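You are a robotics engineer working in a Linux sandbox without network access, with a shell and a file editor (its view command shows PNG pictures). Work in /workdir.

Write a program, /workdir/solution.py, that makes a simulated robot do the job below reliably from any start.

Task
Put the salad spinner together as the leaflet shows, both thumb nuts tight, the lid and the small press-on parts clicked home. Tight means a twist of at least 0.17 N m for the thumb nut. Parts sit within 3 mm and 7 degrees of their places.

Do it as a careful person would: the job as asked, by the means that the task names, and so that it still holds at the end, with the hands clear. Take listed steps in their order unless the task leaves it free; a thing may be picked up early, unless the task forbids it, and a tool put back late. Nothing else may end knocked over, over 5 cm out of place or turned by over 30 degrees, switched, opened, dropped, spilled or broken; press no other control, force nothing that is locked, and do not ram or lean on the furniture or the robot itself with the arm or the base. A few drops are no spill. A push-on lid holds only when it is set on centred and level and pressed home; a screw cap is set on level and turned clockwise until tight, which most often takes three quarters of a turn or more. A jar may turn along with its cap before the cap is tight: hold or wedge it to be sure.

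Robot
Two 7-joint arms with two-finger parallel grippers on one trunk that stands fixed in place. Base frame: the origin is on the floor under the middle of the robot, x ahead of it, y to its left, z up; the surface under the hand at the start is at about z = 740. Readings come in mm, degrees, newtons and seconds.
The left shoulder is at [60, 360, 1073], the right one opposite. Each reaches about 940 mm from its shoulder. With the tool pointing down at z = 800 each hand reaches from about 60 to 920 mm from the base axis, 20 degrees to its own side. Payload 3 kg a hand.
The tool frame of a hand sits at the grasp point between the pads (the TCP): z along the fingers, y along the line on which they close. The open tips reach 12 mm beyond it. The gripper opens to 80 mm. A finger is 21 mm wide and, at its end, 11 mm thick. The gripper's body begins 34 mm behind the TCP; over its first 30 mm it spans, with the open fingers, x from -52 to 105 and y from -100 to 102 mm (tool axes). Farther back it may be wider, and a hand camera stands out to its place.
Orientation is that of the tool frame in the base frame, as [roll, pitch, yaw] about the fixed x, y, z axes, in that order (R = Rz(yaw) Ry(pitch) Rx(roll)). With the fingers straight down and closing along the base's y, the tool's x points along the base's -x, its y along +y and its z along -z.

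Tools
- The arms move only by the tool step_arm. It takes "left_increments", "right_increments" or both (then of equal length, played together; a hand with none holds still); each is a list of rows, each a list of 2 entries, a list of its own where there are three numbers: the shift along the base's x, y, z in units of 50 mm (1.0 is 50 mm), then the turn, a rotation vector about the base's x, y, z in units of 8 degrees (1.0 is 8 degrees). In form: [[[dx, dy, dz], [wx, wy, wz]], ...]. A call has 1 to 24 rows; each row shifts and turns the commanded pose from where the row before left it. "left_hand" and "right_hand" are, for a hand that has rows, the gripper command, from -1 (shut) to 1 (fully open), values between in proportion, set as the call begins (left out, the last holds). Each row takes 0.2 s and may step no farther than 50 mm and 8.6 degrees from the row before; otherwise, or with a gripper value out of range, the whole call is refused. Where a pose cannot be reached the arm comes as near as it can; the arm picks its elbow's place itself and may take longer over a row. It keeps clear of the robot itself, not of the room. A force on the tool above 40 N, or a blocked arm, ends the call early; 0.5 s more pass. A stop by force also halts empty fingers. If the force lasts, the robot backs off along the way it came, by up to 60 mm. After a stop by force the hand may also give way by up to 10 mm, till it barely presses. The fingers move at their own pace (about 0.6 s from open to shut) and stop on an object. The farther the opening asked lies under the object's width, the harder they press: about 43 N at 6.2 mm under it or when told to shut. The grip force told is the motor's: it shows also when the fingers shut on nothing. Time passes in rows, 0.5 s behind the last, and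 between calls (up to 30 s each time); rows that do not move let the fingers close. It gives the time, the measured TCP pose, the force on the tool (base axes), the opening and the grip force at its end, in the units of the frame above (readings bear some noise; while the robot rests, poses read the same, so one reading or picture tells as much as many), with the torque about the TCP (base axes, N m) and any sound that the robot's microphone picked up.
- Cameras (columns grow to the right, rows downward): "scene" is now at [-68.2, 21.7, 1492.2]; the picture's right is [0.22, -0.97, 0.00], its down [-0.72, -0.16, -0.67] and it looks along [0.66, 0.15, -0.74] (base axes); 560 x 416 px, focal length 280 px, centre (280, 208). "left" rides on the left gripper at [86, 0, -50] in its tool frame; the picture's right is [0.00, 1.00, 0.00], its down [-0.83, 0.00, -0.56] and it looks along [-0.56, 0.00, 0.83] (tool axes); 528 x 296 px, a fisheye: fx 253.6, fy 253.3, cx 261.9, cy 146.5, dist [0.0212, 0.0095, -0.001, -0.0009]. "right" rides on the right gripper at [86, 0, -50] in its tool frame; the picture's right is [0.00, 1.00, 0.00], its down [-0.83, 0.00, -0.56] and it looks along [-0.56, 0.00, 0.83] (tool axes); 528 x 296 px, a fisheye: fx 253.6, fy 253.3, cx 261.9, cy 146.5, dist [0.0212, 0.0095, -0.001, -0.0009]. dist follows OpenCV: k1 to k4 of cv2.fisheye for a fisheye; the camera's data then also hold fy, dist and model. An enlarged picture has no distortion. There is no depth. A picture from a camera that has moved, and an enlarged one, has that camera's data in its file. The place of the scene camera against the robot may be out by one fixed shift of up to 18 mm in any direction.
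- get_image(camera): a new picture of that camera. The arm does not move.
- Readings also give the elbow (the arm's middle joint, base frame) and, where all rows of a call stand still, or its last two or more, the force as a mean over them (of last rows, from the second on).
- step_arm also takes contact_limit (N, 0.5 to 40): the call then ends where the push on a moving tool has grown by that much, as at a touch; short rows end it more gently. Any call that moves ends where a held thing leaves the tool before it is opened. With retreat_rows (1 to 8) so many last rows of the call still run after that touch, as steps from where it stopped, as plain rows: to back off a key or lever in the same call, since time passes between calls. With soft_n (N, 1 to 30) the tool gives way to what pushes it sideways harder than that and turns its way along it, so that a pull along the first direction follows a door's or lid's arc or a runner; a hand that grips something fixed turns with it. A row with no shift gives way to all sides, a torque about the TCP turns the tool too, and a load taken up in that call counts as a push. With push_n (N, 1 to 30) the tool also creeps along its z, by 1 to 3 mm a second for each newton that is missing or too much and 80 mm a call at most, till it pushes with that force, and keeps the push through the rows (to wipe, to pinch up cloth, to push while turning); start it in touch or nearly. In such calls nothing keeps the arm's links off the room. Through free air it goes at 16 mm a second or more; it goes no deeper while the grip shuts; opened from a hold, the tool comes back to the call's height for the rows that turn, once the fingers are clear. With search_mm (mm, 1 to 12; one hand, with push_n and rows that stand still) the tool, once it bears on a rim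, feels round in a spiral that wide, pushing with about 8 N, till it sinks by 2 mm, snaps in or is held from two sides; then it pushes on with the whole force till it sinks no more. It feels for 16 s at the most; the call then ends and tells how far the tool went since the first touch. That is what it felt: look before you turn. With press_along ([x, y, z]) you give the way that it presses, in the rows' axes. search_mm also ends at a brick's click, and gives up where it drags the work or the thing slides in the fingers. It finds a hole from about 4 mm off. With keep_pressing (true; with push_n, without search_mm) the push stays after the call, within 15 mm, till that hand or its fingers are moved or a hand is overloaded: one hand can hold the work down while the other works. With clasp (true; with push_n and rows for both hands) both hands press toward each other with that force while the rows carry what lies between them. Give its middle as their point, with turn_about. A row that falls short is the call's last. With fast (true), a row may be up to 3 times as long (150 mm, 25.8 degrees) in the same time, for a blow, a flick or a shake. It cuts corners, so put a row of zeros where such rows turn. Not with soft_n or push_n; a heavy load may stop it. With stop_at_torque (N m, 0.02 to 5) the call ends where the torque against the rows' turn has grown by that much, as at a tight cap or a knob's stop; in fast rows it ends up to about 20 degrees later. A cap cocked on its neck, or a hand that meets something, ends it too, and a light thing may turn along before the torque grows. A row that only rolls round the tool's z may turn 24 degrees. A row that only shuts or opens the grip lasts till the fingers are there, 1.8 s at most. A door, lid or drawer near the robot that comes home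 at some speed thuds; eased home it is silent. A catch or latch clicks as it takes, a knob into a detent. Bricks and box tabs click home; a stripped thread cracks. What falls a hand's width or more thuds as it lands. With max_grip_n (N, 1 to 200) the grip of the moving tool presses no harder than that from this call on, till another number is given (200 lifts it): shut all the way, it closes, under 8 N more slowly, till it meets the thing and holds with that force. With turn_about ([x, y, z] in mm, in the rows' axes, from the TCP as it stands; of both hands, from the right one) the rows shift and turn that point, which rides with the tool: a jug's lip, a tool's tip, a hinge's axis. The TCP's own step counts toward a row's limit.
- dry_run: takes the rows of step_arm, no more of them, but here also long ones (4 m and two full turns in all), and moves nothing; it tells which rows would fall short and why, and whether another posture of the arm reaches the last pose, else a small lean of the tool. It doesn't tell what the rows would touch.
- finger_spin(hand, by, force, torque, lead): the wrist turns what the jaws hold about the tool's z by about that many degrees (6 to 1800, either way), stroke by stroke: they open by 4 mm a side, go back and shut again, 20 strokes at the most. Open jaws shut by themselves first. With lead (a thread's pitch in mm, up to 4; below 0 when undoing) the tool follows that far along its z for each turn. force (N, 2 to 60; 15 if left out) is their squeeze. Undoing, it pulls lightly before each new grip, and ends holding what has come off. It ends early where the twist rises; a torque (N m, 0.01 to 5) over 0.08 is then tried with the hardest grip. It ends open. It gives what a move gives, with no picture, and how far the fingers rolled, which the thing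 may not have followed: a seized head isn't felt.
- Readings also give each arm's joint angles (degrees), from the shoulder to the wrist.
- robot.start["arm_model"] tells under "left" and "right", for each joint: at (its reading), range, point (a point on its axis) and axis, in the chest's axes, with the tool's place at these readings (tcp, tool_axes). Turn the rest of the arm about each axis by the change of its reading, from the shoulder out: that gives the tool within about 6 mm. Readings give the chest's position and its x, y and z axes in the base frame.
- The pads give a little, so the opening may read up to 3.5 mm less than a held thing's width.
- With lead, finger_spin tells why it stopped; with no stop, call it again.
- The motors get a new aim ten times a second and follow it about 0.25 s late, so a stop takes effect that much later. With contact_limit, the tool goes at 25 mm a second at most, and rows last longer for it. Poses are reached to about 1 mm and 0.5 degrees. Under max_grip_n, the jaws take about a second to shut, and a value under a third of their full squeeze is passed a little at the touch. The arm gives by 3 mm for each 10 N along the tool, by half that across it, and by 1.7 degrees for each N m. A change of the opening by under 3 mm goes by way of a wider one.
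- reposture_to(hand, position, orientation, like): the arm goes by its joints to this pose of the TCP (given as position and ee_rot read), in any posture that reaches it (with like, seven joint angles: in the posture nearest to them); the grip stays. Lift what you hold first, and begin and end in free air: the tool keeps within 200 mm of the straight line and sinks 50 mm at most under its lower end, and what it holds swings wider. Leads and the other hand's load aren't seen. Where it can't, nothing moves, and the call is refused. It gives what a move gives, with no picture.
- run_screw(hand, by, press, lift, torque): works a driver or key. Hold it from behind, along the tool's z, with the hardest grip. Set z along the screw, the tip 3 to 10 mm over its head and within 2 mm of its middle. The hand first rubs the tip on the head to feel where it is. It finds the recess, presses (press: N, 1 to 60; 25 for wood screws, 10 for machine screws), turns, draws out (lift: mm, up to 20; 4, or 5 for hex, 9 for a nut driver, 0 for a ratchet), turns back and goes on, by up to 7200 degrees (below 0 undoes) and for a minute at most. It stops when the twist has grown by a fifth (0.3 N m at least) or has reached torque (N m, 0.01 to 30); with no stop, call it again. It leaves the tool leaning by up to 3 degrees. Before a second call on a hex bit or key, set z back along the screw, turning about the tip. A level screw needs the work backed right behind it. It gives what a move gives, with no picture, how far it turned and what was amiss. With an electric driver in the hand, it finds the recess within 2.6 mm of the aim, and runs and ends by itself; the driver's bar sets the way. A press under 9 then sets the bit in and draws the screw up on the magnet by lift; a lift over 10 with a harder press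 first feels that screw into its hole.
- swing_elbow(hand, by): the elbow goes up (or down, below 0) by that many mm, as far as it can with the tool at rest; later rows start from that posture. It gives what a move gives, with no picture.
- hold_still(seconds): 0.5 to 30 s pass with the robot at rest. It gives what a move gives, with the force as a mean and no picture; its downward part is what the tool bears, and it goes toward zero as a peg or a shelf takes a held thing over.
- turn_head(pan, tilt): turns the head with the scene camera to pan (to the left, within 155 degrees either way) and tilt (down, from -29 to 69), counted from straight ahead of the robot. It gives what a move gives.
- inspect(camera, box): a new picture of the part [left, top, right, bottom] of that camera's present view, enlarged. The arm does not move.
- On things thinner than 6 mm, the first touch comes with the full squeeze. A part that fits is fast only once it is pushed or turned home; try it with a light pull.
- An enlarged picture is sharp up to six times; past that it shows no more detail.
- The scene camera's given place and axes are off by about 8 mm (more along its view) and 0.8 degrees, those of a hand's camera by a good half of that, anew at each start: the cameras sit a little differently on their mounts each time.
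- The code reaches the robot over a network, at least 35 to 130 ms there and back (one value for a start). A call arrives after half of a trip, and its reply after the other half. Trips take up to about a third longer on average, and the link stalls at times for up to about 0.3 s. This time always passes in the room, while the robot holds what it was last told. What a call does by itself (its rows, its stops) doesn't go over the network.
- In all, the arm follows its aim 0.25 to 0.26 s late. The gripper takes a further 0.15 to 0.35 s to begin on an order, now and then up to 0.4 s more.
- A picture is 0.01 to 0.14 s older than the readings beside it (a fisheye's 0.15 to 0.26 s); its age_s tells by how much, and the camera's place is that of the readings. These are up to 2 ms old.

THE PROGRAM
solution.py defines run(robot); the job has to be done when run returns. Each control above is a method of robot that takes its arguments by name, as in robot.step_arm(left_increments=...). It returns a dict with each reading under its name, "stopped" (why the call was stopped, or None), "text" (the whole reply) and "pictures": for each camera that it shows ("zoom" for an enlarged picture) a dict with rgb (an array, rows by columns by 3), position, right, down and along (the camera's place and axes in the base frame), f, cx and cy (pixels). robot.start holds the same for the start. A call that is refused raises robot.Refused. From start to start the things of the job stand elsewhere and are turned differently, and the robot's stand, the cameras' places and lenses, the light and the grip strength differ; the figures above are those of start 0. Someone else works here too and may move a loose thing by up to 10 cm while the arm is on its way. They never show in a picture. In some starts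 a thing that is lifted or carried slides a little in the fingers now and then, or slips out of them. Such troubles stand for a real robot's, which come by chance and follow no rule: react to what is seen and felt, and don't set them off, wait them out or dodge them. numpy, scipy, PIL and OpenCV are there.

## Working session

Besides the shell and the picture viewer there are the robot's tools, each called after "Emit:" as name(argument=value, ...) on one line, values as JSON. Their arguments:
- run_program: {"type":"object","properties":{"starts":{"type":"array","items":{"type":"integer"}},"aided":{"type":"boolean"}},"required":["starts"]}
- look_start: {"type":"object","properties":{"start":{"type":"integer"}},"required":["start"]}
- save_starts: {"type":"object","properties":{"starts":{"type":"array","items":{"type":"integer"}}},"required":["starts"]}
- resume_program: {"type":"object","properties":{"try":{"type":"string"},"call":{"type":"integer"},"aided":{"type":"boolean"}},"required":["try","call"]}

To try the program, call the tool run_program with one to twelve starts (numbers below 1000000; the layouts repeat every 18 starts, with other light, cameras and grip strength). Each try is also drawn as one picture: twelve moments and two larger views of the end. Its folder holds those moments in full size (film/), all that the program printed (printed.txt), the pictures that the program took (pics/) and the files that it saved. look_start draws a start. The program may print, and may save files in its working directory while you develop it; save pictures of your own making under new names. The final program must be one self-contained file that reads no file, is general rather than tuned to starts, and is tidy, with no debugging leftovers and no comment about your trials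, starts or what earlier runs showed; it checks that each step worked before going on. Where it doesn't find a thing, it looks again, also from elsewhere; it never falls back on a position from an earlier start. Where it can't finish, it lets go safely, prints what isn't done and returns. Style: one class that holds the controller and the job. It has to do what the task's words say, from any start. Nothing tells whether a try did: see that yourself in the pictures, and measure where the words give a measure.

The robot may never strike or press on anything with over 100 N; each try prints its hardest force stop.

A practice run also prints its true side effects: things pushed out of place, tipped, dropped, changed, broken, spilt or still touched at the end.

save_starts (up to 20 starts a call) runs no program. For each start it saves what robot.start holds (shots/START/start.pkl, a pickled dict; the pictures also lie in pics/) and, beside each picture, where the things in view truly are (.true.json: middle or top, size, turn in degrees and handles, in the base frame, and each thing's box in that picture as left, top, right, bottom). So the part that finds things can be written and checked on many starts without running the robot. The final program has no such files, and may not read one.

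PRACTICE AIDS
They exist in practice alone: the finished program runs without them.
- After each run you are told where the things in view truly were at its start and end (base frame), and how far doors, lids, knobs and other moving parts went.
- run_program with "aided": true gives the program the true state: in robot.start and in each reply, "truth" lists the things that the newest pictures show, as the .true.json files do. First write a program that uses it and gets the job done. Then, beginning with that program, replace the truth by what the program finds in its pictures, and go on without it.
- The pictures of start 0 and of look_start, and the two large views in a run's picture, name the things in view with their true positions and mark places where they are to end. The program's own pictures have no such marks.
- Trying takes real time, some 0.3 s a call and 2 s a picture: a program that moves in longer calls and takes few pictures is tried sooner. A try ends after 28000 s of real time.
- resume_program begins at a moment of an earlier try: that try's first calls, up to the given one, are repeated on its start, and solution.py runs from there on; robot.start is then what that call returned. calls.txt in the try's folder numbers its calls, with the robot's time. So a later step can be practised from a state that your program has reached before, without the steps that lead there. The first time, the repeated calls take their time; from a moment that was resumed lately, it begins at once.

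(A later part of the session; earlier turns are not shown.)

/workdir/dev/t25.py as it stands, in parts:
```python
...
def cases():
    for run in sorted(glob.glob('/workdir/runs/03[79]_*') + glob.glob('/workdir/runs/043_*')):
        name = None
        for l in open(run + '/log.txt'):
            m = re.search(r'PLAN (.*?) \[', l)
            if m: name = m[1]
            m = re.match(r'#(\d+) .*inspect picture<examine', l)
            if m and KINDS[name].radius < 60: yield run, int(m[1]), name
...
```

```bash
cd /workdir; cat src/a_geometry.py; cat src/c_survey.py
```

```text
from contextlib import suppress
from functools import cache, reduce
from itertools import product
from types import SimpleNamespace as Record

import cv2
import numpy as np
from scipy import ndimage
from scipy.optimize import linear_sum_assignment
from scipy.spatial import ConvexHull
from scipy.spatial.distance import cdist
from scipy.spatial.transform import Rotation

UP = np.array([0.0, 0.0, 1.0])


# ---------------------------------------------------------------- poses (4 x 4, mm and degrees)

def pose(xyz=(0, 0, 0), yaw=0.0, pitch=0.0, roll=0.0):
    angles = np.radians([yaw, pitch, roll])
    (a, b, c), (p, q, r) = np.cos(angles).tolist(), np.sin(angles).tolist()
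    return np.array([[a * b, a * q * r - p * c, a * q * c + p * r, xyz[0]],
                     [p * b, p * q * r + a * c, p * q * c - a * r, xyz[1]],
                     [-q, b * r, b * c, xyz[2]], [0, 0, 0, 1.0]])


def twist(six):
    """The pose of a shift and a rotation vector."""
    T = pose(six[:3])
    T[:3, :3] = Rotation.from_rotvec(six[3:], degrees=True).as_matrix()
    return T


def between(A, B):
    """The shift and the rotation vector, in base axes, that lead from pose A to pose B."""
    turn = Rotation.from_matrix(B[:3, :3] @ A[:3, :3].T).as_rotvec(degrees=True)
    return np.r_[B[:3, 3] - A[:3, 3], turn]


def stepped(T, six):
    """T shifted, and turned about its own origin, in base axes."""
    out = T.copy()
    out[:3, :3] = twist(six)[:3, :3] @ T[:3, :3]
    out[:3, 3] += six[:3]
    return out


def raised(T, by):
    return pose((0, 0, by)) @ T


def carry(T, points):
    return np.asarray(points, float) @ T[:3, :3].T + T[:3, 3]


def inv(T):
    return np.linalg.inv(T)


def norm(v):
    return np.sqrt(np.einsum('...i,...i', v, v))


def bearing(v):
    return np.degrees(np.arctan2(v[1], v[0]))


def yaw_of(T):
    return bearing(T[:3, 0])


def lean_of(T):
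    return np.degrees(np.arccos(np.clip(T[2, 2], -1, 1)))


def wrap(angle, period=360.0):
    return (angle + period / 2) % period - period / 2


def polar(radius, angle, z=0.0):
    return np.array([radius * np.cos(np.radians(angle)), radius * np.sin(np.radians(angle)), z])


# ---------------------------------------------------------------- shapes

def circle(radius, z=0.0, at=(0, 0), n=32):
    a = np.arange(n) * 2 * np.pi / n
    return np.c_[at[0] + radius * np.cos(a), at[1] + radius * np.sin(a), np.full(n, float(z))]


def slab(length, width, z):
    return np.array([[1, -1, 0], [1, 1, 0], [-1, 1, 0], [-1, -1, 0]]) * [length / 2, width / 2, 0] + z * UP


def lathe(profile, at=(0, 0), n=32):
    return [circle(r, z, at, n) for r, z in profile]


def hull(discs, z):
    """The outline round some discs (x, y, radius)."""
    points = np.vstack([circle(r, z, (x, y), 48) for x, y, r in discs])
    return points[ConvexHull(points[:, :2]).vertices]


def teeth(count, root, tip, thickness, z, phase=0.0):
    flank = [(root, -thickness / 2), ((root + tip) / 2, -thickness / 2), (tip, -thickness / 8)]
    tooth = np.array([(x, y, z) for x, y in flank + [(x, -y) for x, y in flank[::-1]]])
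    return np.vstack([carry(pose(yaw=phase + 360 * k / count), tooth) for k in range(count)])


def shape(solids, marks=()):
    """A mesh from solids (stacks of anticlockwise rings, from the foot up) and outlines drawn on them."""
    points, faces = [], []
    for rings in solids:
        n, first = len(rings[0]), len(points)
        points += [*np.vstack(rings), rings[0].mean(0), rings[-1].mean(0)]
        foot, top, last = len(points) - 2, len(points) - 1, first + (len(rings) - 1) * n
        for i in range(n):
            j = (i + 1) % n
            faces += [(foot, first + j, first + i), (top, last + i, last + j)]
            for a in range(first, last, n):
                faces += [(a + i, a + j, a + n + j), (a + i, a + n + j, a + n + i)]
    owner = {(f[k], f[(k + 1) % 3]): i for i, f in enumerate(faces) for k in range(3)}
    edges = [e for e in owner if e[0] < e[1]]
    sides = np.array([(owner[a, b], owner[b, a]) for a, b in edges])
    drawn = []
    for ring in marks:
        drawn += [(len(points) + i, len(points) + (i + 1) % len(ring)) for i in range(len(ring))]
        points += list(ring)
    points, faces = np.array(points), np.array(faces)
    normals = np.cross(*(points[faces[:, k]] - points[faces[:, 0]] for k in (1, 2)))
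    normals /= norm(normals)[:, None] + 1e-12
    sharp = np.sum(normals[sides[:, 0]] * normals[sides[:, 1]], 1) < 0.45
    return Record(points=points, faces=faces, normals=normals, edges=np.array(edges), sides=sides,
                  sharp=sharp, drawn=np.array(drawn, int).reshape(-1, 2))


def facing(mesh, eye):
    return np.sum(mesh.normals * (eye - mesh.points[mesh.faces[:, 0]]), 1) > 1e-6


def hidden(mesh, eye, points):
    """Which of the points the mesh hides from the eye (all in the mesh's frame)."""
    corners = mesh.points[mesh.faces[facing(mesh, eye)]] - eye
    if not len(corners) or not len(points):
        return np.zeros(len(points), bool)
    shares = np.linalg.inv(corners.transpose(2, 0, 1).swapaxes(0, 1)).astype(np.float32)
    rays = (points - eye).T.astype(np.float32)
    a, b, c = (shares[:, k] @ rays for k in range(3))
    return ((a > 0) & (b > 0) & (c > 0) & (a + b + c > 1.004)).any(0)


def contour(mesh, eye, count, wanted=lambda points: np.ones(len(points), bool)):
    """Evenly spread points, with their tangents, on the wanted edges that the eye sees of the mesh."""
    front = facing(mesh, eye)[mesh.sides]
    edges = np.vstack([mesh.edges[(front[:, 0] != front[:, 1]) | (front.all(1) & mesh.sharp)], mesh.drawn])
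    start, run = mesh.points[edges[:, 0]], np.diff(mesh.points[edges], axis=1)[:, 0]
    sight = (start - eye) / norm(start - eye)[:, None]
    lengths = norm(np.cross(run, sight)) + 1e-9
    ends = np.cumsum(lengths)
    spots = (np.arange(8 * count) + 0.5) * ends[-1] / (8 * count)
    k = np.searchsorted(ends, spots)
    share = 1 - (ends[k] - spots) / lengths[k]
    points = start[k] + share[:, None] * run[k]
    seen = np.flatnonzero(wanted(points))
    seen = seen[::max(1, round(len(seen) / count))]
    seen = seen[~hidden(mesh, eye, points[seen])]
    return Record(points=points[seen], tangents=(run[k] / norm(run[k])[:, None])[seen],
                  edges=edges[k][seen], share=share[seen])


# ---------------------------------------------------------------- pictures

def view_of(picture, correction, blinds=()):
    """A picture with its camera's corrected pose and the blinds (mesh, pose) that stand in it."""
    given = np.eye(4)
    axes = np.c_[picture['right'], picture['down'], picture['along']]
    given[:3, :3], given[:3, 3] = Rotation.from_matrix(axes).as_matrix(), picture['position']
    rgb = np.asarray(picture['rgb'])
    return Record(rgb=rgb, tone=cv2.GaussianBlur(np.log(rgb.astype(np.float32) + 20), (0, 0), 0.8),
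                  given=given, pose=given @ correction, blinds=list(blinds), dist=picture.get('dist'),
                  f=np.array([picture['f'], picture.get('fy', picture['f'])]),
                  centre=np.array([picture['cx'], picture['cy']]) - 0.5)


def pixels(view, local):
    """The pixels of points given in the camera's frame."""
    if view.dist is None:
        return view.centre + view.f * local[..., :2] / np.maximum(local[..., 2:], 1e-3)
    off = norm(local[..., :2]) + 1e-9
    angle = np.arctan2(off, local[..., 2])
    angle = angle * (1 + sum(k * np.minimum(angle, 1.4) ** (2 * i + 2) for i, k in enumerate(view.dist)))
    return view.centre + view.f * local[..., :2] * (angle / off)[..., None]


def project(view, points):
    return pixels(view, carry(inv(view.pose), points))


def on_level(view, pixel, z):
    """Where the ray through a pixel of an enlarged picture meets the level z."""
    flat = (np.asarray(pixel, float) - view.centre) / view.f
    ray = np.concatenate([flat, np.ones_like(flat[..., :1])], -1) @ view.pose[:3, :3].T
    return view.pose[:3, 3] + ray * ((z - view.pose[2, 3]) / ray[..., 2:])


def sample(image, at):
    return cv2.remap(image, at.astype(np.float32), None, cv2.INTER_LINEAR, borderMode=cv2.BORDER_REPLICATE)


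def within(view, at, margin=3):
    return np.all((at >= margin) & (at <= np.array(view.rgb.shape[1::-1]) - 1 - margin), -1)


def traced(view, T, line):
    """The pixels and the picture's normals of a contour of a thing at pose T."""
    at = project(view, carry(T, line.points))
    along = project(view, carry(T, line.points + 0.05 * line.tangents)) - at
    along /= norm(along)[:, None] + 1e-12
    return at, along[:, ::-1] * [1, -1]


def edges_near(view, at, normals, reach):
    """For each pixel: how far along its normal the likeliest edge lies, and how clear it is (0 to 1)."""
    steps = np.arange(-reach - 2, reach + 2.1, 0.5)
    line = at[:, None] + steps[:, None] * normals[:, None]
    aside = normals[:, None, ::-1] * [1, -1]
    tone = sum(sample(view.tone, line + s * aside) for s in (-1.5, 0, 1.5)) / 3
    slope = norm(tone[:, 2:] - tone[:, :-2])
    before, here, after = slope[:, :-2], slope[:, 1:-1], slope[:, 2:]
    peaks = np.where((here >= before) & (here > after), here, 0)
    clear = peaks ** 2 / (peaks ** 2 + 0.04 ** 2)
    best = np.argmax(clear * peaks ** 0.3 * np.exp(-0.7 * (steps[2:-2] / reach) ** 2), 1)
    b, h, a = (v[np.arange(len(at)), best] for v in (before, here, after))
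    fraction = np.clip(0.5 * (b - a) / np.minimum(b - 2 * h + a, -1e-9), -0.5, 0.5)
    return steps[2:-2][best] + 0.5 * fraction, clear[np.arange(len(at)), best]


# ---------------------------------------------------------------- fitting shapes to pictures

def visible(view, mesh, T, blinds, count):
    """The contour of a thing at pose T, without what is out of the picture or behind a blind."""
    eye = view.pose[:3, 3]
    line = contour(mesh, carry(inv(T), eye), count, lambda points: within(view, project(view, carry(T, points))))
    world, keep = carry(T, line.points), np.ones(len(line.points), bool)
    for blind, B in [*view.blinds, *blinds]:
        keep[keep] = ~hidden(blind, carry(inv(B), eye), carry(inv(B), world[keep]))
    return Record(points=line.points[keep], tangents=line.tangents[keep])


def fit(views, mesh, T, spread, blinds=(), reaches=(9, 5, 3, 2), count=400, mount_spread=None):
    """Move a thing's pose until its contours lie on the pictures' edges.

    spread tells how far each coordinate of the pose (shift and turn, in base axes) may be off.
    With mount_spread the camera's correction is found too. The score is the share of the contour
    that lies on an edge.
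    """
    spread = np.r_[spread, mount_spread if mount_spread is not None else np.zeros(6)]
    free = np.flatnonzero(spread)
    stiffness = 1 / spread[free] ** 2
    x, score, seen = np.zeros(12), 0.0, 0
    for reach in reaches:
        here, marks = stepped(T, x[:6]), []
        for view in views:
            moved = Record(**{**vars(view), 'pose': view.pose @ twist(x[6:])})
            line = visible(moved, mesh, here, blinds, count)
            if len(line.points):
                at, normals = traced(moved, here, line)
                off, clear = edges_near(moved, at, normals, reach)
                marks.append((view, line.points, at + off[:, None] * normals, normals, clear))
        seen = sum(len(m[1]) for m in marks)
        if seen < 20:
            return Record(pose=T, mount=np.eye(4), score=0.0, seen=seen)

        def misses(y):
            thing, mount = stepped(T, y[:6]), twist(y[6:])
            return np.concatenate([np.sum((pixels(v, carry(inv(v.pose @ mount) @ thing, p)) - goal) * n, 1)
                                   for v, p, goal, n, _ in marks])

        clear, miss = np.concatenate([m[4] for m in marks]), misses(x)
        slopes = np.stack([(misses(x + 1e-3 * np.eye(12)[k]) - miss) / 1e-3 for k in free], 1)
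        step = np.zeros(len(free))
        for width in (1, 1, 0.6, 0.4, 0.3, 0.25, 0.25, 0.25):
            weight = 0.2 * clear / (1 + ((miss + slopes @ step) / (width * reach + 0.3)) ** 2) ** 2
            step = np.linalg.solve(slopes.T @ (slopes * weight[:, None]) + np.diag(stiffness),
                                   -slopes.T @ (weight * miss) - stiffness * x[free])
        x[free] += step
        score = float(np.mean(clear * np.exp(-((miss + slopes @ step) / 1.3) ** 2)))
    return Record(pose=stepped(T, x[:6]), mount=twist(x[6:]), score=score, seen=seen)


def edge_directions(view):
    """For each pixel on an edge, twice the edge's direction as a vector."""
    gx, gy = (cv2.Sobel(view.tone, cv2.CV_32F, *d) / 8 for d in ((1, 0), (0, 1)))
    field = np.dstack([np.sum(gx * gx - gy * gy, 2), np.sum(2 * gx * gy, 2)])
    return field / (norm(field)[..., None] + 0.04 ** 2)


def locate(view, mesh, guesses, radius, spread, blinds=(), axes=((1, 0, 0), (0, 1, 0)), keep=3, count=400):
    """The best fit of a thing that lies within radius (mm, along two axes) of one of the guessed poses."""
    scale = view.f[0] / norm(guesses[0][:3, 3] - view.pose[:3, 3])
    step = max(radius / 14, 2 / scale)
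    if not hasattr(view, 'directions'):
        view.directions = edge_directions(view)
    field = cv2.GaussianBlur(view.directions, (0, 0), 0.6 * step * scale)
    span = np.arange(-radius, radius + step / 2, step)
    shifts = np.array([(a, b) for a in span for b in span if np.hypot(a, b) <= radius + step]) @ np.array(axes)
    ranked = []
    for T in guesses:
        line = visible(view, mesh, T, blinds, count // 2)
        if len(line.points) < 15:
            continue
        nx, ny = traced(view, T, line)[1].T
        at = project(view, carry(T, line.points) + shifts[:, None])
        match = np.sum(sample(field, at) * np.c_[nx * nx - ny * ny, 2 * nx * ny], 2) * within(view, at)
        match = match.mean(1)
        for _ in range(1 + keep // len(guesses)):
            k = np.argmax(match)
            ranked.append((match[k], pose(shifts[k]) @ T))
            match[norm(shifts - shifts[k]) < 2.5 * step] = -1
    ranked.sort(key=lambda r: -r[0])
    first = max(5, min(16, int(1.2 * step * scale) + 2))
    fits = [fit([view], mesh, T, spread, blinds, (first, 6, 4, 2), count) for _, T in ranked[:keep]]
    return max(fits, key=lambda f: f.score, default=Record(pose=guesses[0], score=0.0, seen=0))


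# ---------------------------------------------------------------- finding things in pictures from above

def tints(view):
    """Each pixel's brightness, redness and yellowness against those of the table."""
    r, g, b = np.log(cv2.GaussianBlur(view.rgb, (0, 0), 1).astype(np.float32) + 8).transpose(2, 0, 1)
    tint = np.dstack([(r + g + b) / 3, r - g, g - b])
    some, wood = tint[::4, ::4].reshape(-1, 3), WOOD
    for width in (0.3, 0.2, 0.15):
        weight = np.exp(-norm((some - wood) / [3 * width, width, width]) ** 2)
        wood = (weight @ some + 50 * wood) / (weight.sum() + 50)
    return (tint - wood).astype(np.float32)


def likeness(view, points, *wanted):
    """How like the nearest of the wanted tints the picture is at some points (0 to 1)."""
    if not hasattr(view, 'tint'):
        view.tint = tints(view)
    tint = sample(view.tint, project(view, points))
    spreads = [[w[3], *(0.09 + 0.1 * np.abs(w[1:3] + WOOD[1:]))] for w in wanted]
    return np.max([np.exp(-0.5 * norm((tint - w[:3]) / s) ** 2) for w, s in zip(wanted, spreads)], 0)


def unhidden(view, points, blinds=()):
    """Which points lie in the picture and clear of the blinds' outlines."""
    covered = np.zeros(view.rgb.shape[:2], np.uint8)
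    for mesh, T in [*view.blinds, *blinds]:
        outline = cv2.convexHull(np.clip(project(view, carry(T, mesh.points)), -3000, 3000).astype(np.int32))
        cv2.fillConvexPoly(covered, outline, 1)
    at = project(view, points)
    return within(view, at) & (sample(covered, at) == 0)


def mosaic(views, points, *wanted):
    """The likeness of some points to the wanted tints, as a mean over the pictures that show them."""
    seen = [unhidden(view, points) for view in views]
    return sum(s * likeness(view, points, *wanted) for s, view in zip(seen, views)) / (sum(seen) + 0.01)


def level_grid(centre, half, step, z):
    span = np.arange(-half, half + step / 2, step)
    x, y = np.meshgrid(span + centre[0], span + centre[1])
    return np.dstack([x, y, np.full_like(x, z)])


def rings_round(middle, radii, n=32):
    return np.multiply.outer(radii, circle(1, n=n)) + middle


def round_spots(view, ring):
    """The roundish outlines of that size (least and greatest radius, height), each as (clearness, middle)."""
    least, most, height = ring
    step = 1 if most < 40 else 2
    grid = level_grid(on_level(view, view.centre, TABLE), 260, step, TABLE + height)
    tone = sample(cv2.GaussianBlur(view.tone, (0, 0), 0.5 * step), project(view, grid))
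    gx, gy = (cv2.Sobel(tone, cv2.CV_32F, *d) / 8 for d in ((1, 0), (0, 1)))
    xx, xy, yy = np.sum(gx * gx, 2), np.sum(gx * gy, 2), np.sum(gy * gy, 2)
    scale, total = (unhidden(view, grid) / (xx + yy + 0.045 ** 2)).astype(np.float32), 0
    for angle in range(0, 180, 15):
        c, s = map(float, polar(1, angle)[:2])
        across = (c * c * xx + 2 * c * s * xy + s * s * yy) * scale
        across = np.pad(across * across * across, most)
        for side in (-1, 1):
            corners = [(most + round(r * s), most + round(r * c)) for r in side * np.arange(least, most + 1, step) / step]
            total = total + reduce(np.maximum, (across[i:i + len(grid), k:k + len(grid)] for i, k in corners)) / 24
    total = cv2.GaussianBlur(total, (0, 0), 1.5)
    peaks = (total == cv2.dilate(total, np.ones((21, 21)))) & (total > 0.3)
    return list(zip(total[peaks], grid[peaks]))


def by_colour(views, part, yaws, lift=0.0, region=lambda x, y: True):
    """The pose at which a large thing's outline holds most of its colour, and its surroundings least."""
    grid, options = level_grid((650, 150), 750, 5, TABLE + lift + part.ring[2]), []
    ground = mosaic(views, grid, *{WOOD_TINT, TRAY_TINT} - {part.tint})
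    votes = (mosaic(views, grid, part.tint) - ground) * region(grid[..., 0], grid[..., 1])
    half = int(part.radius / 5) + 6
    for yaw in yaws:
        inside = np.zeros((2 * half + 1,) * 2, np.uint8)
        outline = carry(pose(yaw=yaw), part.mesh.points)[:, :2] / 5 + half
        cv2.fillConvexPoly(inside, cv2.convexHull(outline.round().astype(np.int32)), 1)
        around = cv2.dilate(inside, np.ones((7, 7))) - inside
        match = cv2.filter2D(votes, -1, inside / inside.sum() - around / around.sum(), borderType=cv2.BORDER_CONSTANT)
        options.append((match.max(), yaw, grid.reshape(-1, 3)[match.argmax()]))
    _, yaw, at = max(options, key=lambda option: option[0])
    return pose((*at[:2], TABLE), yaw)


def leaflet_in(views, tray):
    """The pose of the leaflet, which stands behind the tray and faces the robot."""
    T = by_colour(views, LEAFLET, range(-21, 22, 3), 0, lambda x, y: (x > tray[0, 3] + TRAY_HALF[0]) & (y > tray[1, 3] - 250))
    fits = [fit(views, LEAFLET.mesh, T @ pose((0, y, 0)), [10, 20, 0, 0, 0, 3], reaches=(16, 10, 5, 3)) for y in (-25, 0, 25)]
    return max(fits, key=lambda f: f.score).pose


def large_thing(views, name, tray=None, lift=0.0):
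    """The best fit of the tray, the bowl, the basket, the cover or the lid, which may be lifted by the bowl."""
    part, fits = KINDS[name], []
    if name in ('bowl', 'basket'):
        spots = sorted((spot for view in views for spot in round_spots(view, part.ring)), key=lambda spot: -spot[0])
        guesses = [pose((*at[:2], TABLE)) for _, at in spots[:4]]
    else:
        guesses = [by_colour(views, part, range(0, 1 if name == 'lid' else 360, 5), lift)]
    for T in guesses:
        T[2, 3] = lift + (TABLE if tray is None else floor_at(tray, T[:3, 3]))
        turns = (0, 180) if name == 'tray' else (0,)
        if name in MARKS:
            radius, z = MARKS[name]
            marked = mosaic(views, rings_round(T[:3, 3] + z * UP, radius + np.arange(-6, 7, 3), 180), MARK_TINT).sum(0)
            turns = 2 * np.argmax(ndimage.uniform_filter1d(marked, 5, mode='wrap')) + np.array([85, 90, 95])
        shown = [unhidden(view, carry(T, part.mesh.points)[None]).mean() for view in views]
        best = [view for view, share in zip(views, shown) if share >= 0.8 * max(shown)]
        fits += [fit(best, part.mesh, T @ pose(yaw=turn), [8, 8, 0, 0, 0, 4], reaches=(14, 9, 5, 3, 2)) for turn in turns]
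    return max(fits, key=lambda f: f.score, default=Record(score=0.0))


def floor_at(tray, at):
    return TABLE + TRAY_FLOOR * np.all(np.abs(carry(inv(tray), (*at[:2], 0))[:2]) < TRAY_HALF)


def middle_of(name, T):
    return carry(T, KINDS[name].height / 2 * UP)


def resting(name, at, yaw, tilt=0.0):
    """The pose of a part that rests on the level at[2], with its middle over at."""
    T = pose(yaw=yaw, pitch=tilt)
    return pose(at - np.r_[middle_of(name, T)[:2], carry(T, KINDS[name].mesh.points)[:, 2].min() * (tilt > 0)]) @ T


def refit(view, name, at, radius, tilt=0, count=400):
    """The best fit of a part that rests at a tilt near a point, turned in any way."""
    part = KINDS[name]
    yaws = np.arange(0, 360, 15) if tilt else np.arange(0, part.period or 1, 6 if name in TEETH else 10)
    return locate(view, part.mesh, [resting(name, at, yaw, tilt) for yaw in yaws], radius, [4, 4, 0, 0, 0, 8], keep=2, count=count)


def colouring(view, part, at):
    """How well a place shows a part's colour, with table or tray round it (0 to 1)."""
    radius = part.discs[0, 2]
    own = likeness(view, rings_round(at, np.linspace(0.2, 0.9, 5) * radius), part.tint).mean()
    ground = likeness(view, rings_round(at, radius + np.array([14, 19, 24])), WOOD_TINT, TRAY_TINT).mean()
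    return min(1.0, 0.1 + 2 * own) * min(1.0, 0.1 + 2.5 * ground)


def judged(views, name, at, radius=9):
    """The best fit of a small part near a point, standing or lying, with its worth over the pictures."""
    part, best = KINDS[name], Record(worth=0.0)
    for tilt in (0, *part.rests):
        if best.worth < 0.8:
            f = refit(views[0], name, at, radius, tilt, 160)
            fits = [f] + [fit([view], part.mesh, f.pose, [3, 3, 0, 0, 0, 3], count=160) for view in views[1:]]
            colours = [colouring(view, part, middle_of(name, f.pose)) for view in views]
            worth = np.mean([g.score for g in fits]) * np.mean(colours) ** 0.5 * (0.9 if tilt else 1)
            best = max(best, Record(name=name, pose=f.pose, worth=worth), key=lambda b: b.worth)
    return best


def small_things(views, wanted, known, empty):
    """Fits of the wanted small parts, away from the known things and from the places known to be empty."""
    tray, large = known['tray'], [(KINDS[name].mesh, T) for name, T in known.items() if 60 < KINDS[name].radius < 150]
    taken = [(carry(tray, (x, y, 0)), r) for x, y, r in HOLDERS] + [(at, 6) for at in empty]
    taken += [(middle_of(name, T), KINDS[name].discs[0, 2]) for name, T in known.items() if KINDS[name].radius < 60]
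    spots, table = [], []
    for ring in {KINDS[name].ring for name in wanted}:
        fitting = [name for name in wanted if KINDS[name].ring == ring]
        for view in views:
            spots += [(clearness * max(colouring(view, KINDS[name], at) for name in fitting), at, fitting)
                      for clearness, at in round_spots(view, ring)]
    for _, at, fitting in sorted(spots, key=lambda spot: -spot[0]):
        outline = rings_round(at, [KINDS[fitting[0]].ring[1]])
        shown = sorted((view for view in views if unhidden(view, outline, large).mean() > 0.75),
                       key=lambda view: norm(at - view.pose[:3, 3]))[:3]
        if not shown or any(norm(at[:2] - middle[:2]) < radius + 4 for middle, radius in taken):
            continue
        colours = {name: np.mean([colouring(view, KINDS[name], at) for view in shown]) for name in fitting}
        fits = {name: judged(shown, name, np.r_[at[:2], floor_at(tray, at)])
                for name in fitting if colours[name] > max(0.15, 0.4 * max(colours.values()))}
        table.append([fits.get(name, Record(worth=0.0)) for name in wanted])
        best = max(table[-1], key=lambda f: f.worth)
        taken += [(at, 6)]
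        if best.worth > 0.55:
            taken += [(carry(best.pose, (x, y, KINDS[best.name].height / 2)), r) for x, y, r, _ in KINDS[best.name].discs]
        if len(table) >= len(wanted) + 8:
            break
    worths = np.array([[f.worth for f in row] for row in table]).reshape(-1, len(wanted))
    return [table[i][k] for i, k in zip(*linear_sum_assignment(-worths)) if worths[i, k] > 0.4]


def on_top(view, name, lid, covered, taken):
    """The best fit of a small part that rests on the lid or on its cover, away from the taken places."""
    part, cover, best = KINDS[name], discs_of('cover', lid), Record(worth=0.0)

    def level(at):
        return lid[2, 3] + LID_TOP + COVER_TOP * (covered and clearance(at[None] * [1, 1, 0], cover) < 0)

    for spot in carry(lid, [at for at in level_grid((0, 0), 80, 40, 0).reshape(-1, 3) if norm(at) < 100]):
        for z in {level(at) for at in circle(25, n=8) + spot}:
            for f in (refit(view, name, np.r_[spot[:2], z], 28, tilt, 160) for tilt in (0, *part.rests)):
                at = middle_of(name, f.pose)
                colour = likeness(view, rings_round(at, np.linspace(0.3, 0.8, 4) * part.discs[0, 2]), part.tint).mean()
                f.worth = f.score * min(1.0, 0.5 + 2 * colour) * min(1.0, f.seen / 80)
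                if level(at) == z and norm((at - lid[:3, 3])[:2]) < 100 and all(norm((at - other)[:2]) > 14 for other in taken):
                    best = max(best, f, key=lambda f: f.worth)
    return best


def calibrated(views, name, T):
    """The fit of a part and of the camera's place on the hand, from pictures taken round the part."""
    mesh = KINDS[name].mesh
    fits = [locate(view, mesh, [T], 20, [6, 6, 12, 0, 0, 3], keep=2) for view in views]
    slopes, misses = [np.c_[np.zeros((3, 3)), 0.05 * np.eye(3)]], [np.zeros(3)]
    for view, f in zip(views, fits):
        slopes.append(f.score * np.c_[np.eye(3), -view.pose[:3, :3]] * [1, 1, 0, 1, 1, 1])
        misses.append(f.score * between(T, f.pose)[:3])
    start = np.linalg.lstsq(np.vstack(slopes), np.concatenate(misses), rcond=None)[0]
    moved = [Record(**{**vars(view), 'pose': view.pose @ pose(start[3:])}) for view in views]
    T = stepped(T, np.r_[start[:3], 0, 0, np.median([between(T, f.pose)[5] for f in fits])])
    f = fit(moved, mesh, T, [8, 8, 0, 0, 0, 3], (), (20, 14, 9, 5, 3, 2, 2), 500, [5, 5, 6, 0.5, 0.5, 0.5])
    f.mount = pose(start[3:]) @ f.mount
    return f
```

```bash
cd /workdir; grep -n -B2 -A6 "'pop'" runs/043*/log.txt runs/039*/log.txt | cut -c1-260 | sed 's/runs\///; s/_start/_/; s/\/log.txt//' | grep -v locate | head -40
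```

```text
043_14-1122-#659 1255s l  sink<work_in<put_in<insert<insert<assemb [728.2, 520.4, 908.0] [-179.9, -2.4, 37.5] F [0.2, -0.5, -0.5] M [0.0, 0.0, -0.04] w 27.4 {'stopped': 'stopped in row 5 (left hand): the force on the tool changed by as much'}
043_14-1123-#660 1259s l  work_in<put_in<insert<insert<assemble<ru [728.6, 520.1, 907.7] [-179.7, -2.3, 37.3] F [0.8, -0.2, 6.5] M [0.03, 0.01, -0.02] w 27.4 
043_14:1124:#661 1260s l  sink<work_in<put_in<insert<insert<assemb [728.9, 520.3, 907.5] [-179.9, -1.8, 37.7] F [0.8, 0.2, 2.4] M [0.02, 0.01, -0.03] w 27.4 {'stopped': 'stopped in row 3 (left hand): the force on the tool changed by as much',
043_14-1125-#662 1261s l  work_in<put_in<insert<insert<assemble<ru [727.3, 518.8, 909.5] [-179.8, -1.8, 37.8] F [0.0, -0.2, -0.3] M [0.0, 0.02, 0.02] w 27.4 {'heard': 'snap'}
043_14-1126-#663 1262s l  settle<work_in<put_in<insert<insert<asse [727.1, 520.5, 910.3] [-179.8, -1.8, 37.8] F [0.1, 0.1, -0.6] M [0.04, -0.03, 0.03] w 27.4 
043_14-1127-#664 1263s l  settle<work_in<put_in<insert<insert<asse [727.2, 519.5, 910.0] [-179.6, -1.4, 38.2] F [0.1, -0.1, -0.7] M [0.02, 0.0, -0.02] w 27.4 
043_14-1128-#665 1264s l  sink<work_in<put_in<insert<insert<assemb [728.6, 520.2, 907.8] [-179.8, -1.9, 37.9] F [1.9, 1.0, 1.0] M [0.03, -0.06, 0.0] w 27.4 {'stopped': 'stopped in row 4 (left hand): the force on the tool changed by as much'}
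043_14-1129-#666 1265s l  squeeze<let_go<insert<insert<assemble<ru [727.3, 519.6, 906.7] [-179.8, -1.9, 37.9] F [-0.1, -0.7, -0.1] M [0.01, 0.0, 0.0] w 35.5 
043_14-1130-#667 1267s l  check<insert<insert<assemble<run<run [726.9, 519.5, 951.8] [-179.8, -1.9, 37.9] F [0.0, 0.4, 0.3] M [0.0, 0.02, 0.02] w 35.5 
--
043_14-1177-#700 1323s l  settle<aim<put_in<insert<insert<assemble [727.1, 518.9, 924.8] [-179.9, -0.7, 84.7] F [-1.4, -1.8, 6.5] M [-0.05, 0.07, -0.04] w 19.9 
043_14-1178-#701 1324s l  settle<aim<put_in<insert<insert<assemble [727.2, 519.3, 924.4] [179.6, -0.7, 85.0] F [-2.8, -0.4, 8.5] M [-0.05, 0.11, -0.04] w 19.8 
043_14:1179:#702 1326s l  sink<work_in<put_in<insert<insert<assemb [727.2, 519.8, 923.4] [179.7, -0.7, 85.0] F [-1.0, -0.3, 1.8] M [0.01, 0.04, 0.0] w 18.7 {'stopped': 'stopped in row 3 (left hand): the force on the tool changed by as much', 
043_14-1180-#703 1326s l  work_in<put_in<insert<insert<assemble<ru [727.0, 518.3, 925.6] [179.7, -0.7, 85.0] F [-0.2, -0.3, -0.9] M [0.03, -0.02, -0.01] w 18.7 {'heard': 'snap'}
043_14-1181-#704 1327s l  settle<work_in<put_in<insert<insert<asse [727.0, 518.5, 925.8] [179.7, -0.7, 85.0] F [-0.8, -0.5, 0.5] M [-0.03, -0.03, 0.0] w 18.7 
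043_14-1182-#705 1328s l  settle<work_in<put_in<insert<insert<asse [727.0, 519.6, 925.5] [179.7, -0.7, 85.0] F [-0.3, 0.6, -0.1] M [-0.05, -0.02, 0.0] w 18.7 
043_14-1183-#706 1329s l  settle<work_in<put_in<insert<insert<asse [727.0, 519.6, 925.5] [179.7, -0.7, 85.0] F [-0.1, 0.2, -0.5] M [0.01, -0.02, -0.01] w 18.7 
043_14-1184-#707 1330s l  settle<work_in<put_in<insert<insert<asse [727.2, 518.8, 924.5] [179.7, -0.7, 85.0] F [0.8, 0.0, 0.3] M [0.01, -0.01, 0.01] w 18.7 
043_14-1185-#708 1331s l  sink<work_in<put_in<insert<insert<assemb [727.1, 518.4, 923.7] [179.7, -0.7, 85.1] F [-0.6, 0.0, 1.4] M [0.01, 0.03, 0.01] w 18.7 {'stopped': 'stopped in row 4 (left hand): the force on the tool changed by as much'}
--
043_5-999-#635 1086s PLAN button [541.1   8.2 744.   -0.2   0.    0. ] cost 0.0 ('left', array([541.1,   8.2, 770. ,  -0.2,   0. , 180. ]), (0, 0), None)
043_5-1000-#636 1087s l  travel<fetch<put_in<insert<insert<assemb [744.7, 308.6, 909.7] [-179.6, 0.0, -95.7] F [0.6, -0.5, -5.1] M [-0.11, -0.15, 0.02] w 20.5 
043_5:1001:#637 1092s l  travel<fetch<put_in<insert<insert<assemb [599.2, 92.6, 947.5] [179.7, -0.1, 74.2] F [-0.6, 0.5, -0.8] M [0.03, 0.03, 0.04] w 29.9 {'heard': 'pop'}
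043_5-1002-#638 1095s l  travel<fetch<put_in<insert<insert<assemb [541.5, 6.8, 949.1] [179.8, -0.1, 0.0] F [0.2, 0.6, -0.7] M [0.0, 0.01, 0.03] w 29.9 
043_5-1003-#639 1096s l swing_elbow lift_elbow<travel<fetch<put_in<insert<in [541.2, 6.1, 949.6] [179.8, 0.0, 0.0] F [-0.2, 0.3, 0.1] M [0.0, 0.0, -0.02] w 29.9 
043_5-1004-#640 1098s l  travel<fetch<put_in<insert<insert<assemb [540.8, 8.1, 808.7] [179.9, 0.2, -0.4] F [0.4, 0.3, 0.3] M [-0.01, -0.02, -0.01] w 29.9 
043_5-1005-#641 1098s l inspect picture<examine<fetch<put_in<insert<inse [540.8, 8.1, 808.7] [179.9, 0.2, -0.4] F [0.4, 0.3, 0.3] M [-0.01, -0.02, -0.01] w 29.9 
043_5-1007-#642 1101s l  sink<grasp<fetch<put_in<insert<insert<as [539.8, 10.0, 775.4] [-179.9, -0.2, -0.8] F [-0.3, -0.5, -0.3] M [0.04, 0.02, 0.03] w 29.9 
```

```bash
cd /workdir; grep -h "locate detail" runs/043*/log.txt runs/039*/log.txt | sed 's/  */ /g' | cut -c1-170 | sort -k5,5 | awk '{print}' | head -60
```

```text
#126 234s locate detail basket [676.8 222.9 749.6 -5.7 0. 0. ] moved [-0.6 0.6 0. 0. 0. -5.6] score 0.74 400
#137 271s locate detail basket [647.1 184.9 749.6 -54.4 0. 0. ] moved [ -0.2 -0.6 0. 0. 0. -10.9] score 0.67 400
#139 265s locate detail basket [708.8 192.9 749.6 -22.5 0. 0. ] moved [ 1.2 -0.3 0. 0. 0. 5.1] score 0.58 400
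#149 294s locate detail basket [725.7 216.8 749.6 170.2 0. 0. ] moved [0.8 0.4 0. 0. 0. 9.3] score 0.71 400
#151 313s locate detail basket [597.2 196.2 749.6 -25.3 0. 0. ] moved [0.1 1. 0. 0. 0. 2.7] score 0.72 400
#154 295s locate detail basket [725.1 215.1 749.6 168.2 0. 0. ] moved [ 1.3 -0.1 0. 0. 0. 6.8] score 0.77 400
#156 288s locate detail basket [753.5 303.6 749.6 -22.9 0. 0. ] moved [ -0. 0.9 0. 0. 0. -23.5] score 0.77 400
#159 296s locate detail basket [754.3 303.5 749.6 -23.7 0. 0. ] moved [ 0.2 0.5 0. 0. 0. -24.5] score 0.79 400
#159 297s locate detail basket [561.9 289.5 749.6 -28.7 0. 0. ] moved [-1. -0.2 0. 0. 0. 1.8] score 0.76 400
#173 314s locate detail basket [588.6 152.5 749.6 -1.4 0. 0. ] moved [ -0.4 1.5 0. 0. 0. -43.4] score 0.73 400
#180 317s locate detail basket [753.2 303.6 749.6 -30.4 0. 0. ] moved [-0. 0.2 0. 0. 0. -4.5] score 0.76 400
#206 342s locate detail basket [753.2 303.8 749.6 -28.8 0. 0. ] moved [-0.2 0.1 0. 0. 0. 4.4] score 0.74 400
#231 441s locate detail basket [588.1 150.9 749.6 -0.4 0. 0. ] moved [ -0.7 0.2 0. 0. 0. -43.5] score 0.76 400
#253 465s locate detail basket [587.7 151.1 749.6 -10.2 0. 0. ] moved [-0.5 0.8 0. 0. 0. -6.6] score 0.61 400
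#269 538s locate detail basket [571.9 175.2 749.6 -71.5 0. 0. ] moved [ -0.9 -1.2 0. 0. 0. -24.5] score 0.77 400
#278 463s locate detail basket [754.2 303.3 749.6 -21.6 0. 0. ] moved [0.3 0.4 0. 0. 0. 9.8] score 0.78 400
#107 200s locate detail bowl [588.4 150.7 740. 45.5 0. 0. ] moved [ 0.8 -0.4 0. 0. 0. -0.6] score 0.57 400
#109 228s locate detail bowl [570.8 171.8 740. 174.2 0. 0. ] moved [0.2 0.3 0. 0. 0. 0.3] score 0.59 400
#116 231s locate detail bowl [ 723.8 216.2 740. -175.8 0. 0. ] moved [-1.7 -1.1 0. 0. 0. -1.3] score 0.72 400
#116 235s locate detail bowl [ 723.9 216. 740. -175.8 0. 0. ] moved [-1.7 -1.4 0. 0. 0. -1.3] score 0.72 400
#119 227s locate detail bowl [753.8 302.8 740. 4. 0. 0. ] moved [-0.6 -0.7 0. 0. 0. 0.5] score 0.74 400
#123 231s locate detail bowl [753.8 302.6 740. 3.8 0. 0. ] moved [-0.6 -0.6 0. 0. 0. 0.4] score 0.73 400
#170 332s locate detail bowl [588.3 150.3 740. 45.8 0. 0. ] moved [ 1. -0.7 0. 0. 0. -1.2] score 0.52 400
#195 396s locate detail bowl [572.5 176.4 740. -94.6 0. 0. ] moved [-0.7 0.2 0. 0. 0. -0.2] score 0.69 400
#83 172s locate detail bowl [647.9 185.7 740. -90.2 0. 0. ] moved [-1.7 -0.7 0. 0. 0. -0. ] score 0.70 400
#94 185s locate detail bowl [677.8 222.5 740. 2.9 0. 0. ] moved [ 0.7 -0.3 0. 0. 0. 0.6] score 0.56 400
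#97 198s locate detail bowl [563.2 288.8 740. 82.3 0. 0. ] moved [ 1.6 0.7 0. 0. 0. -0.2] score 0.54 400
#98 194s locate detail bowl [709.6 193.9 740. 175.1 0. 0. ] moved [0.8 0.9 0. 0. 0. 0.1] score 0.54 400
#634 1031s locate detail large gear [653.6 213.4 845.5 100.1 0. 0. ] moved [ 0.2 0.1 0. 0. 0. 20.3] score 0.78 360
#639 1092s locate detail large gear [592.6 331.8 845.5 -65.9 0. 0. ] moved [ 0. 0. 0. 0. 0. -42.] score 0.00 0
#653 1247s locate detail large gear [728. 520.8 845.5 126.5 0. 0. ] moved [ 1. 1. 0. 0. 0. -35.1] score 0.90 46
#694 1285s locate detail large gear [542.1 100.5 845.5 93.7 0. 0. ] moved [ 0.1 0.2 0. 0. 0. 17.6] score 0.76 359
#760 1295s locate detail large gear [785.5 271.3 845.5 -2.1 0. 0. ] moved [-0.4 -0.1 0. 0. 0. 2.6] score 0.90 345
```

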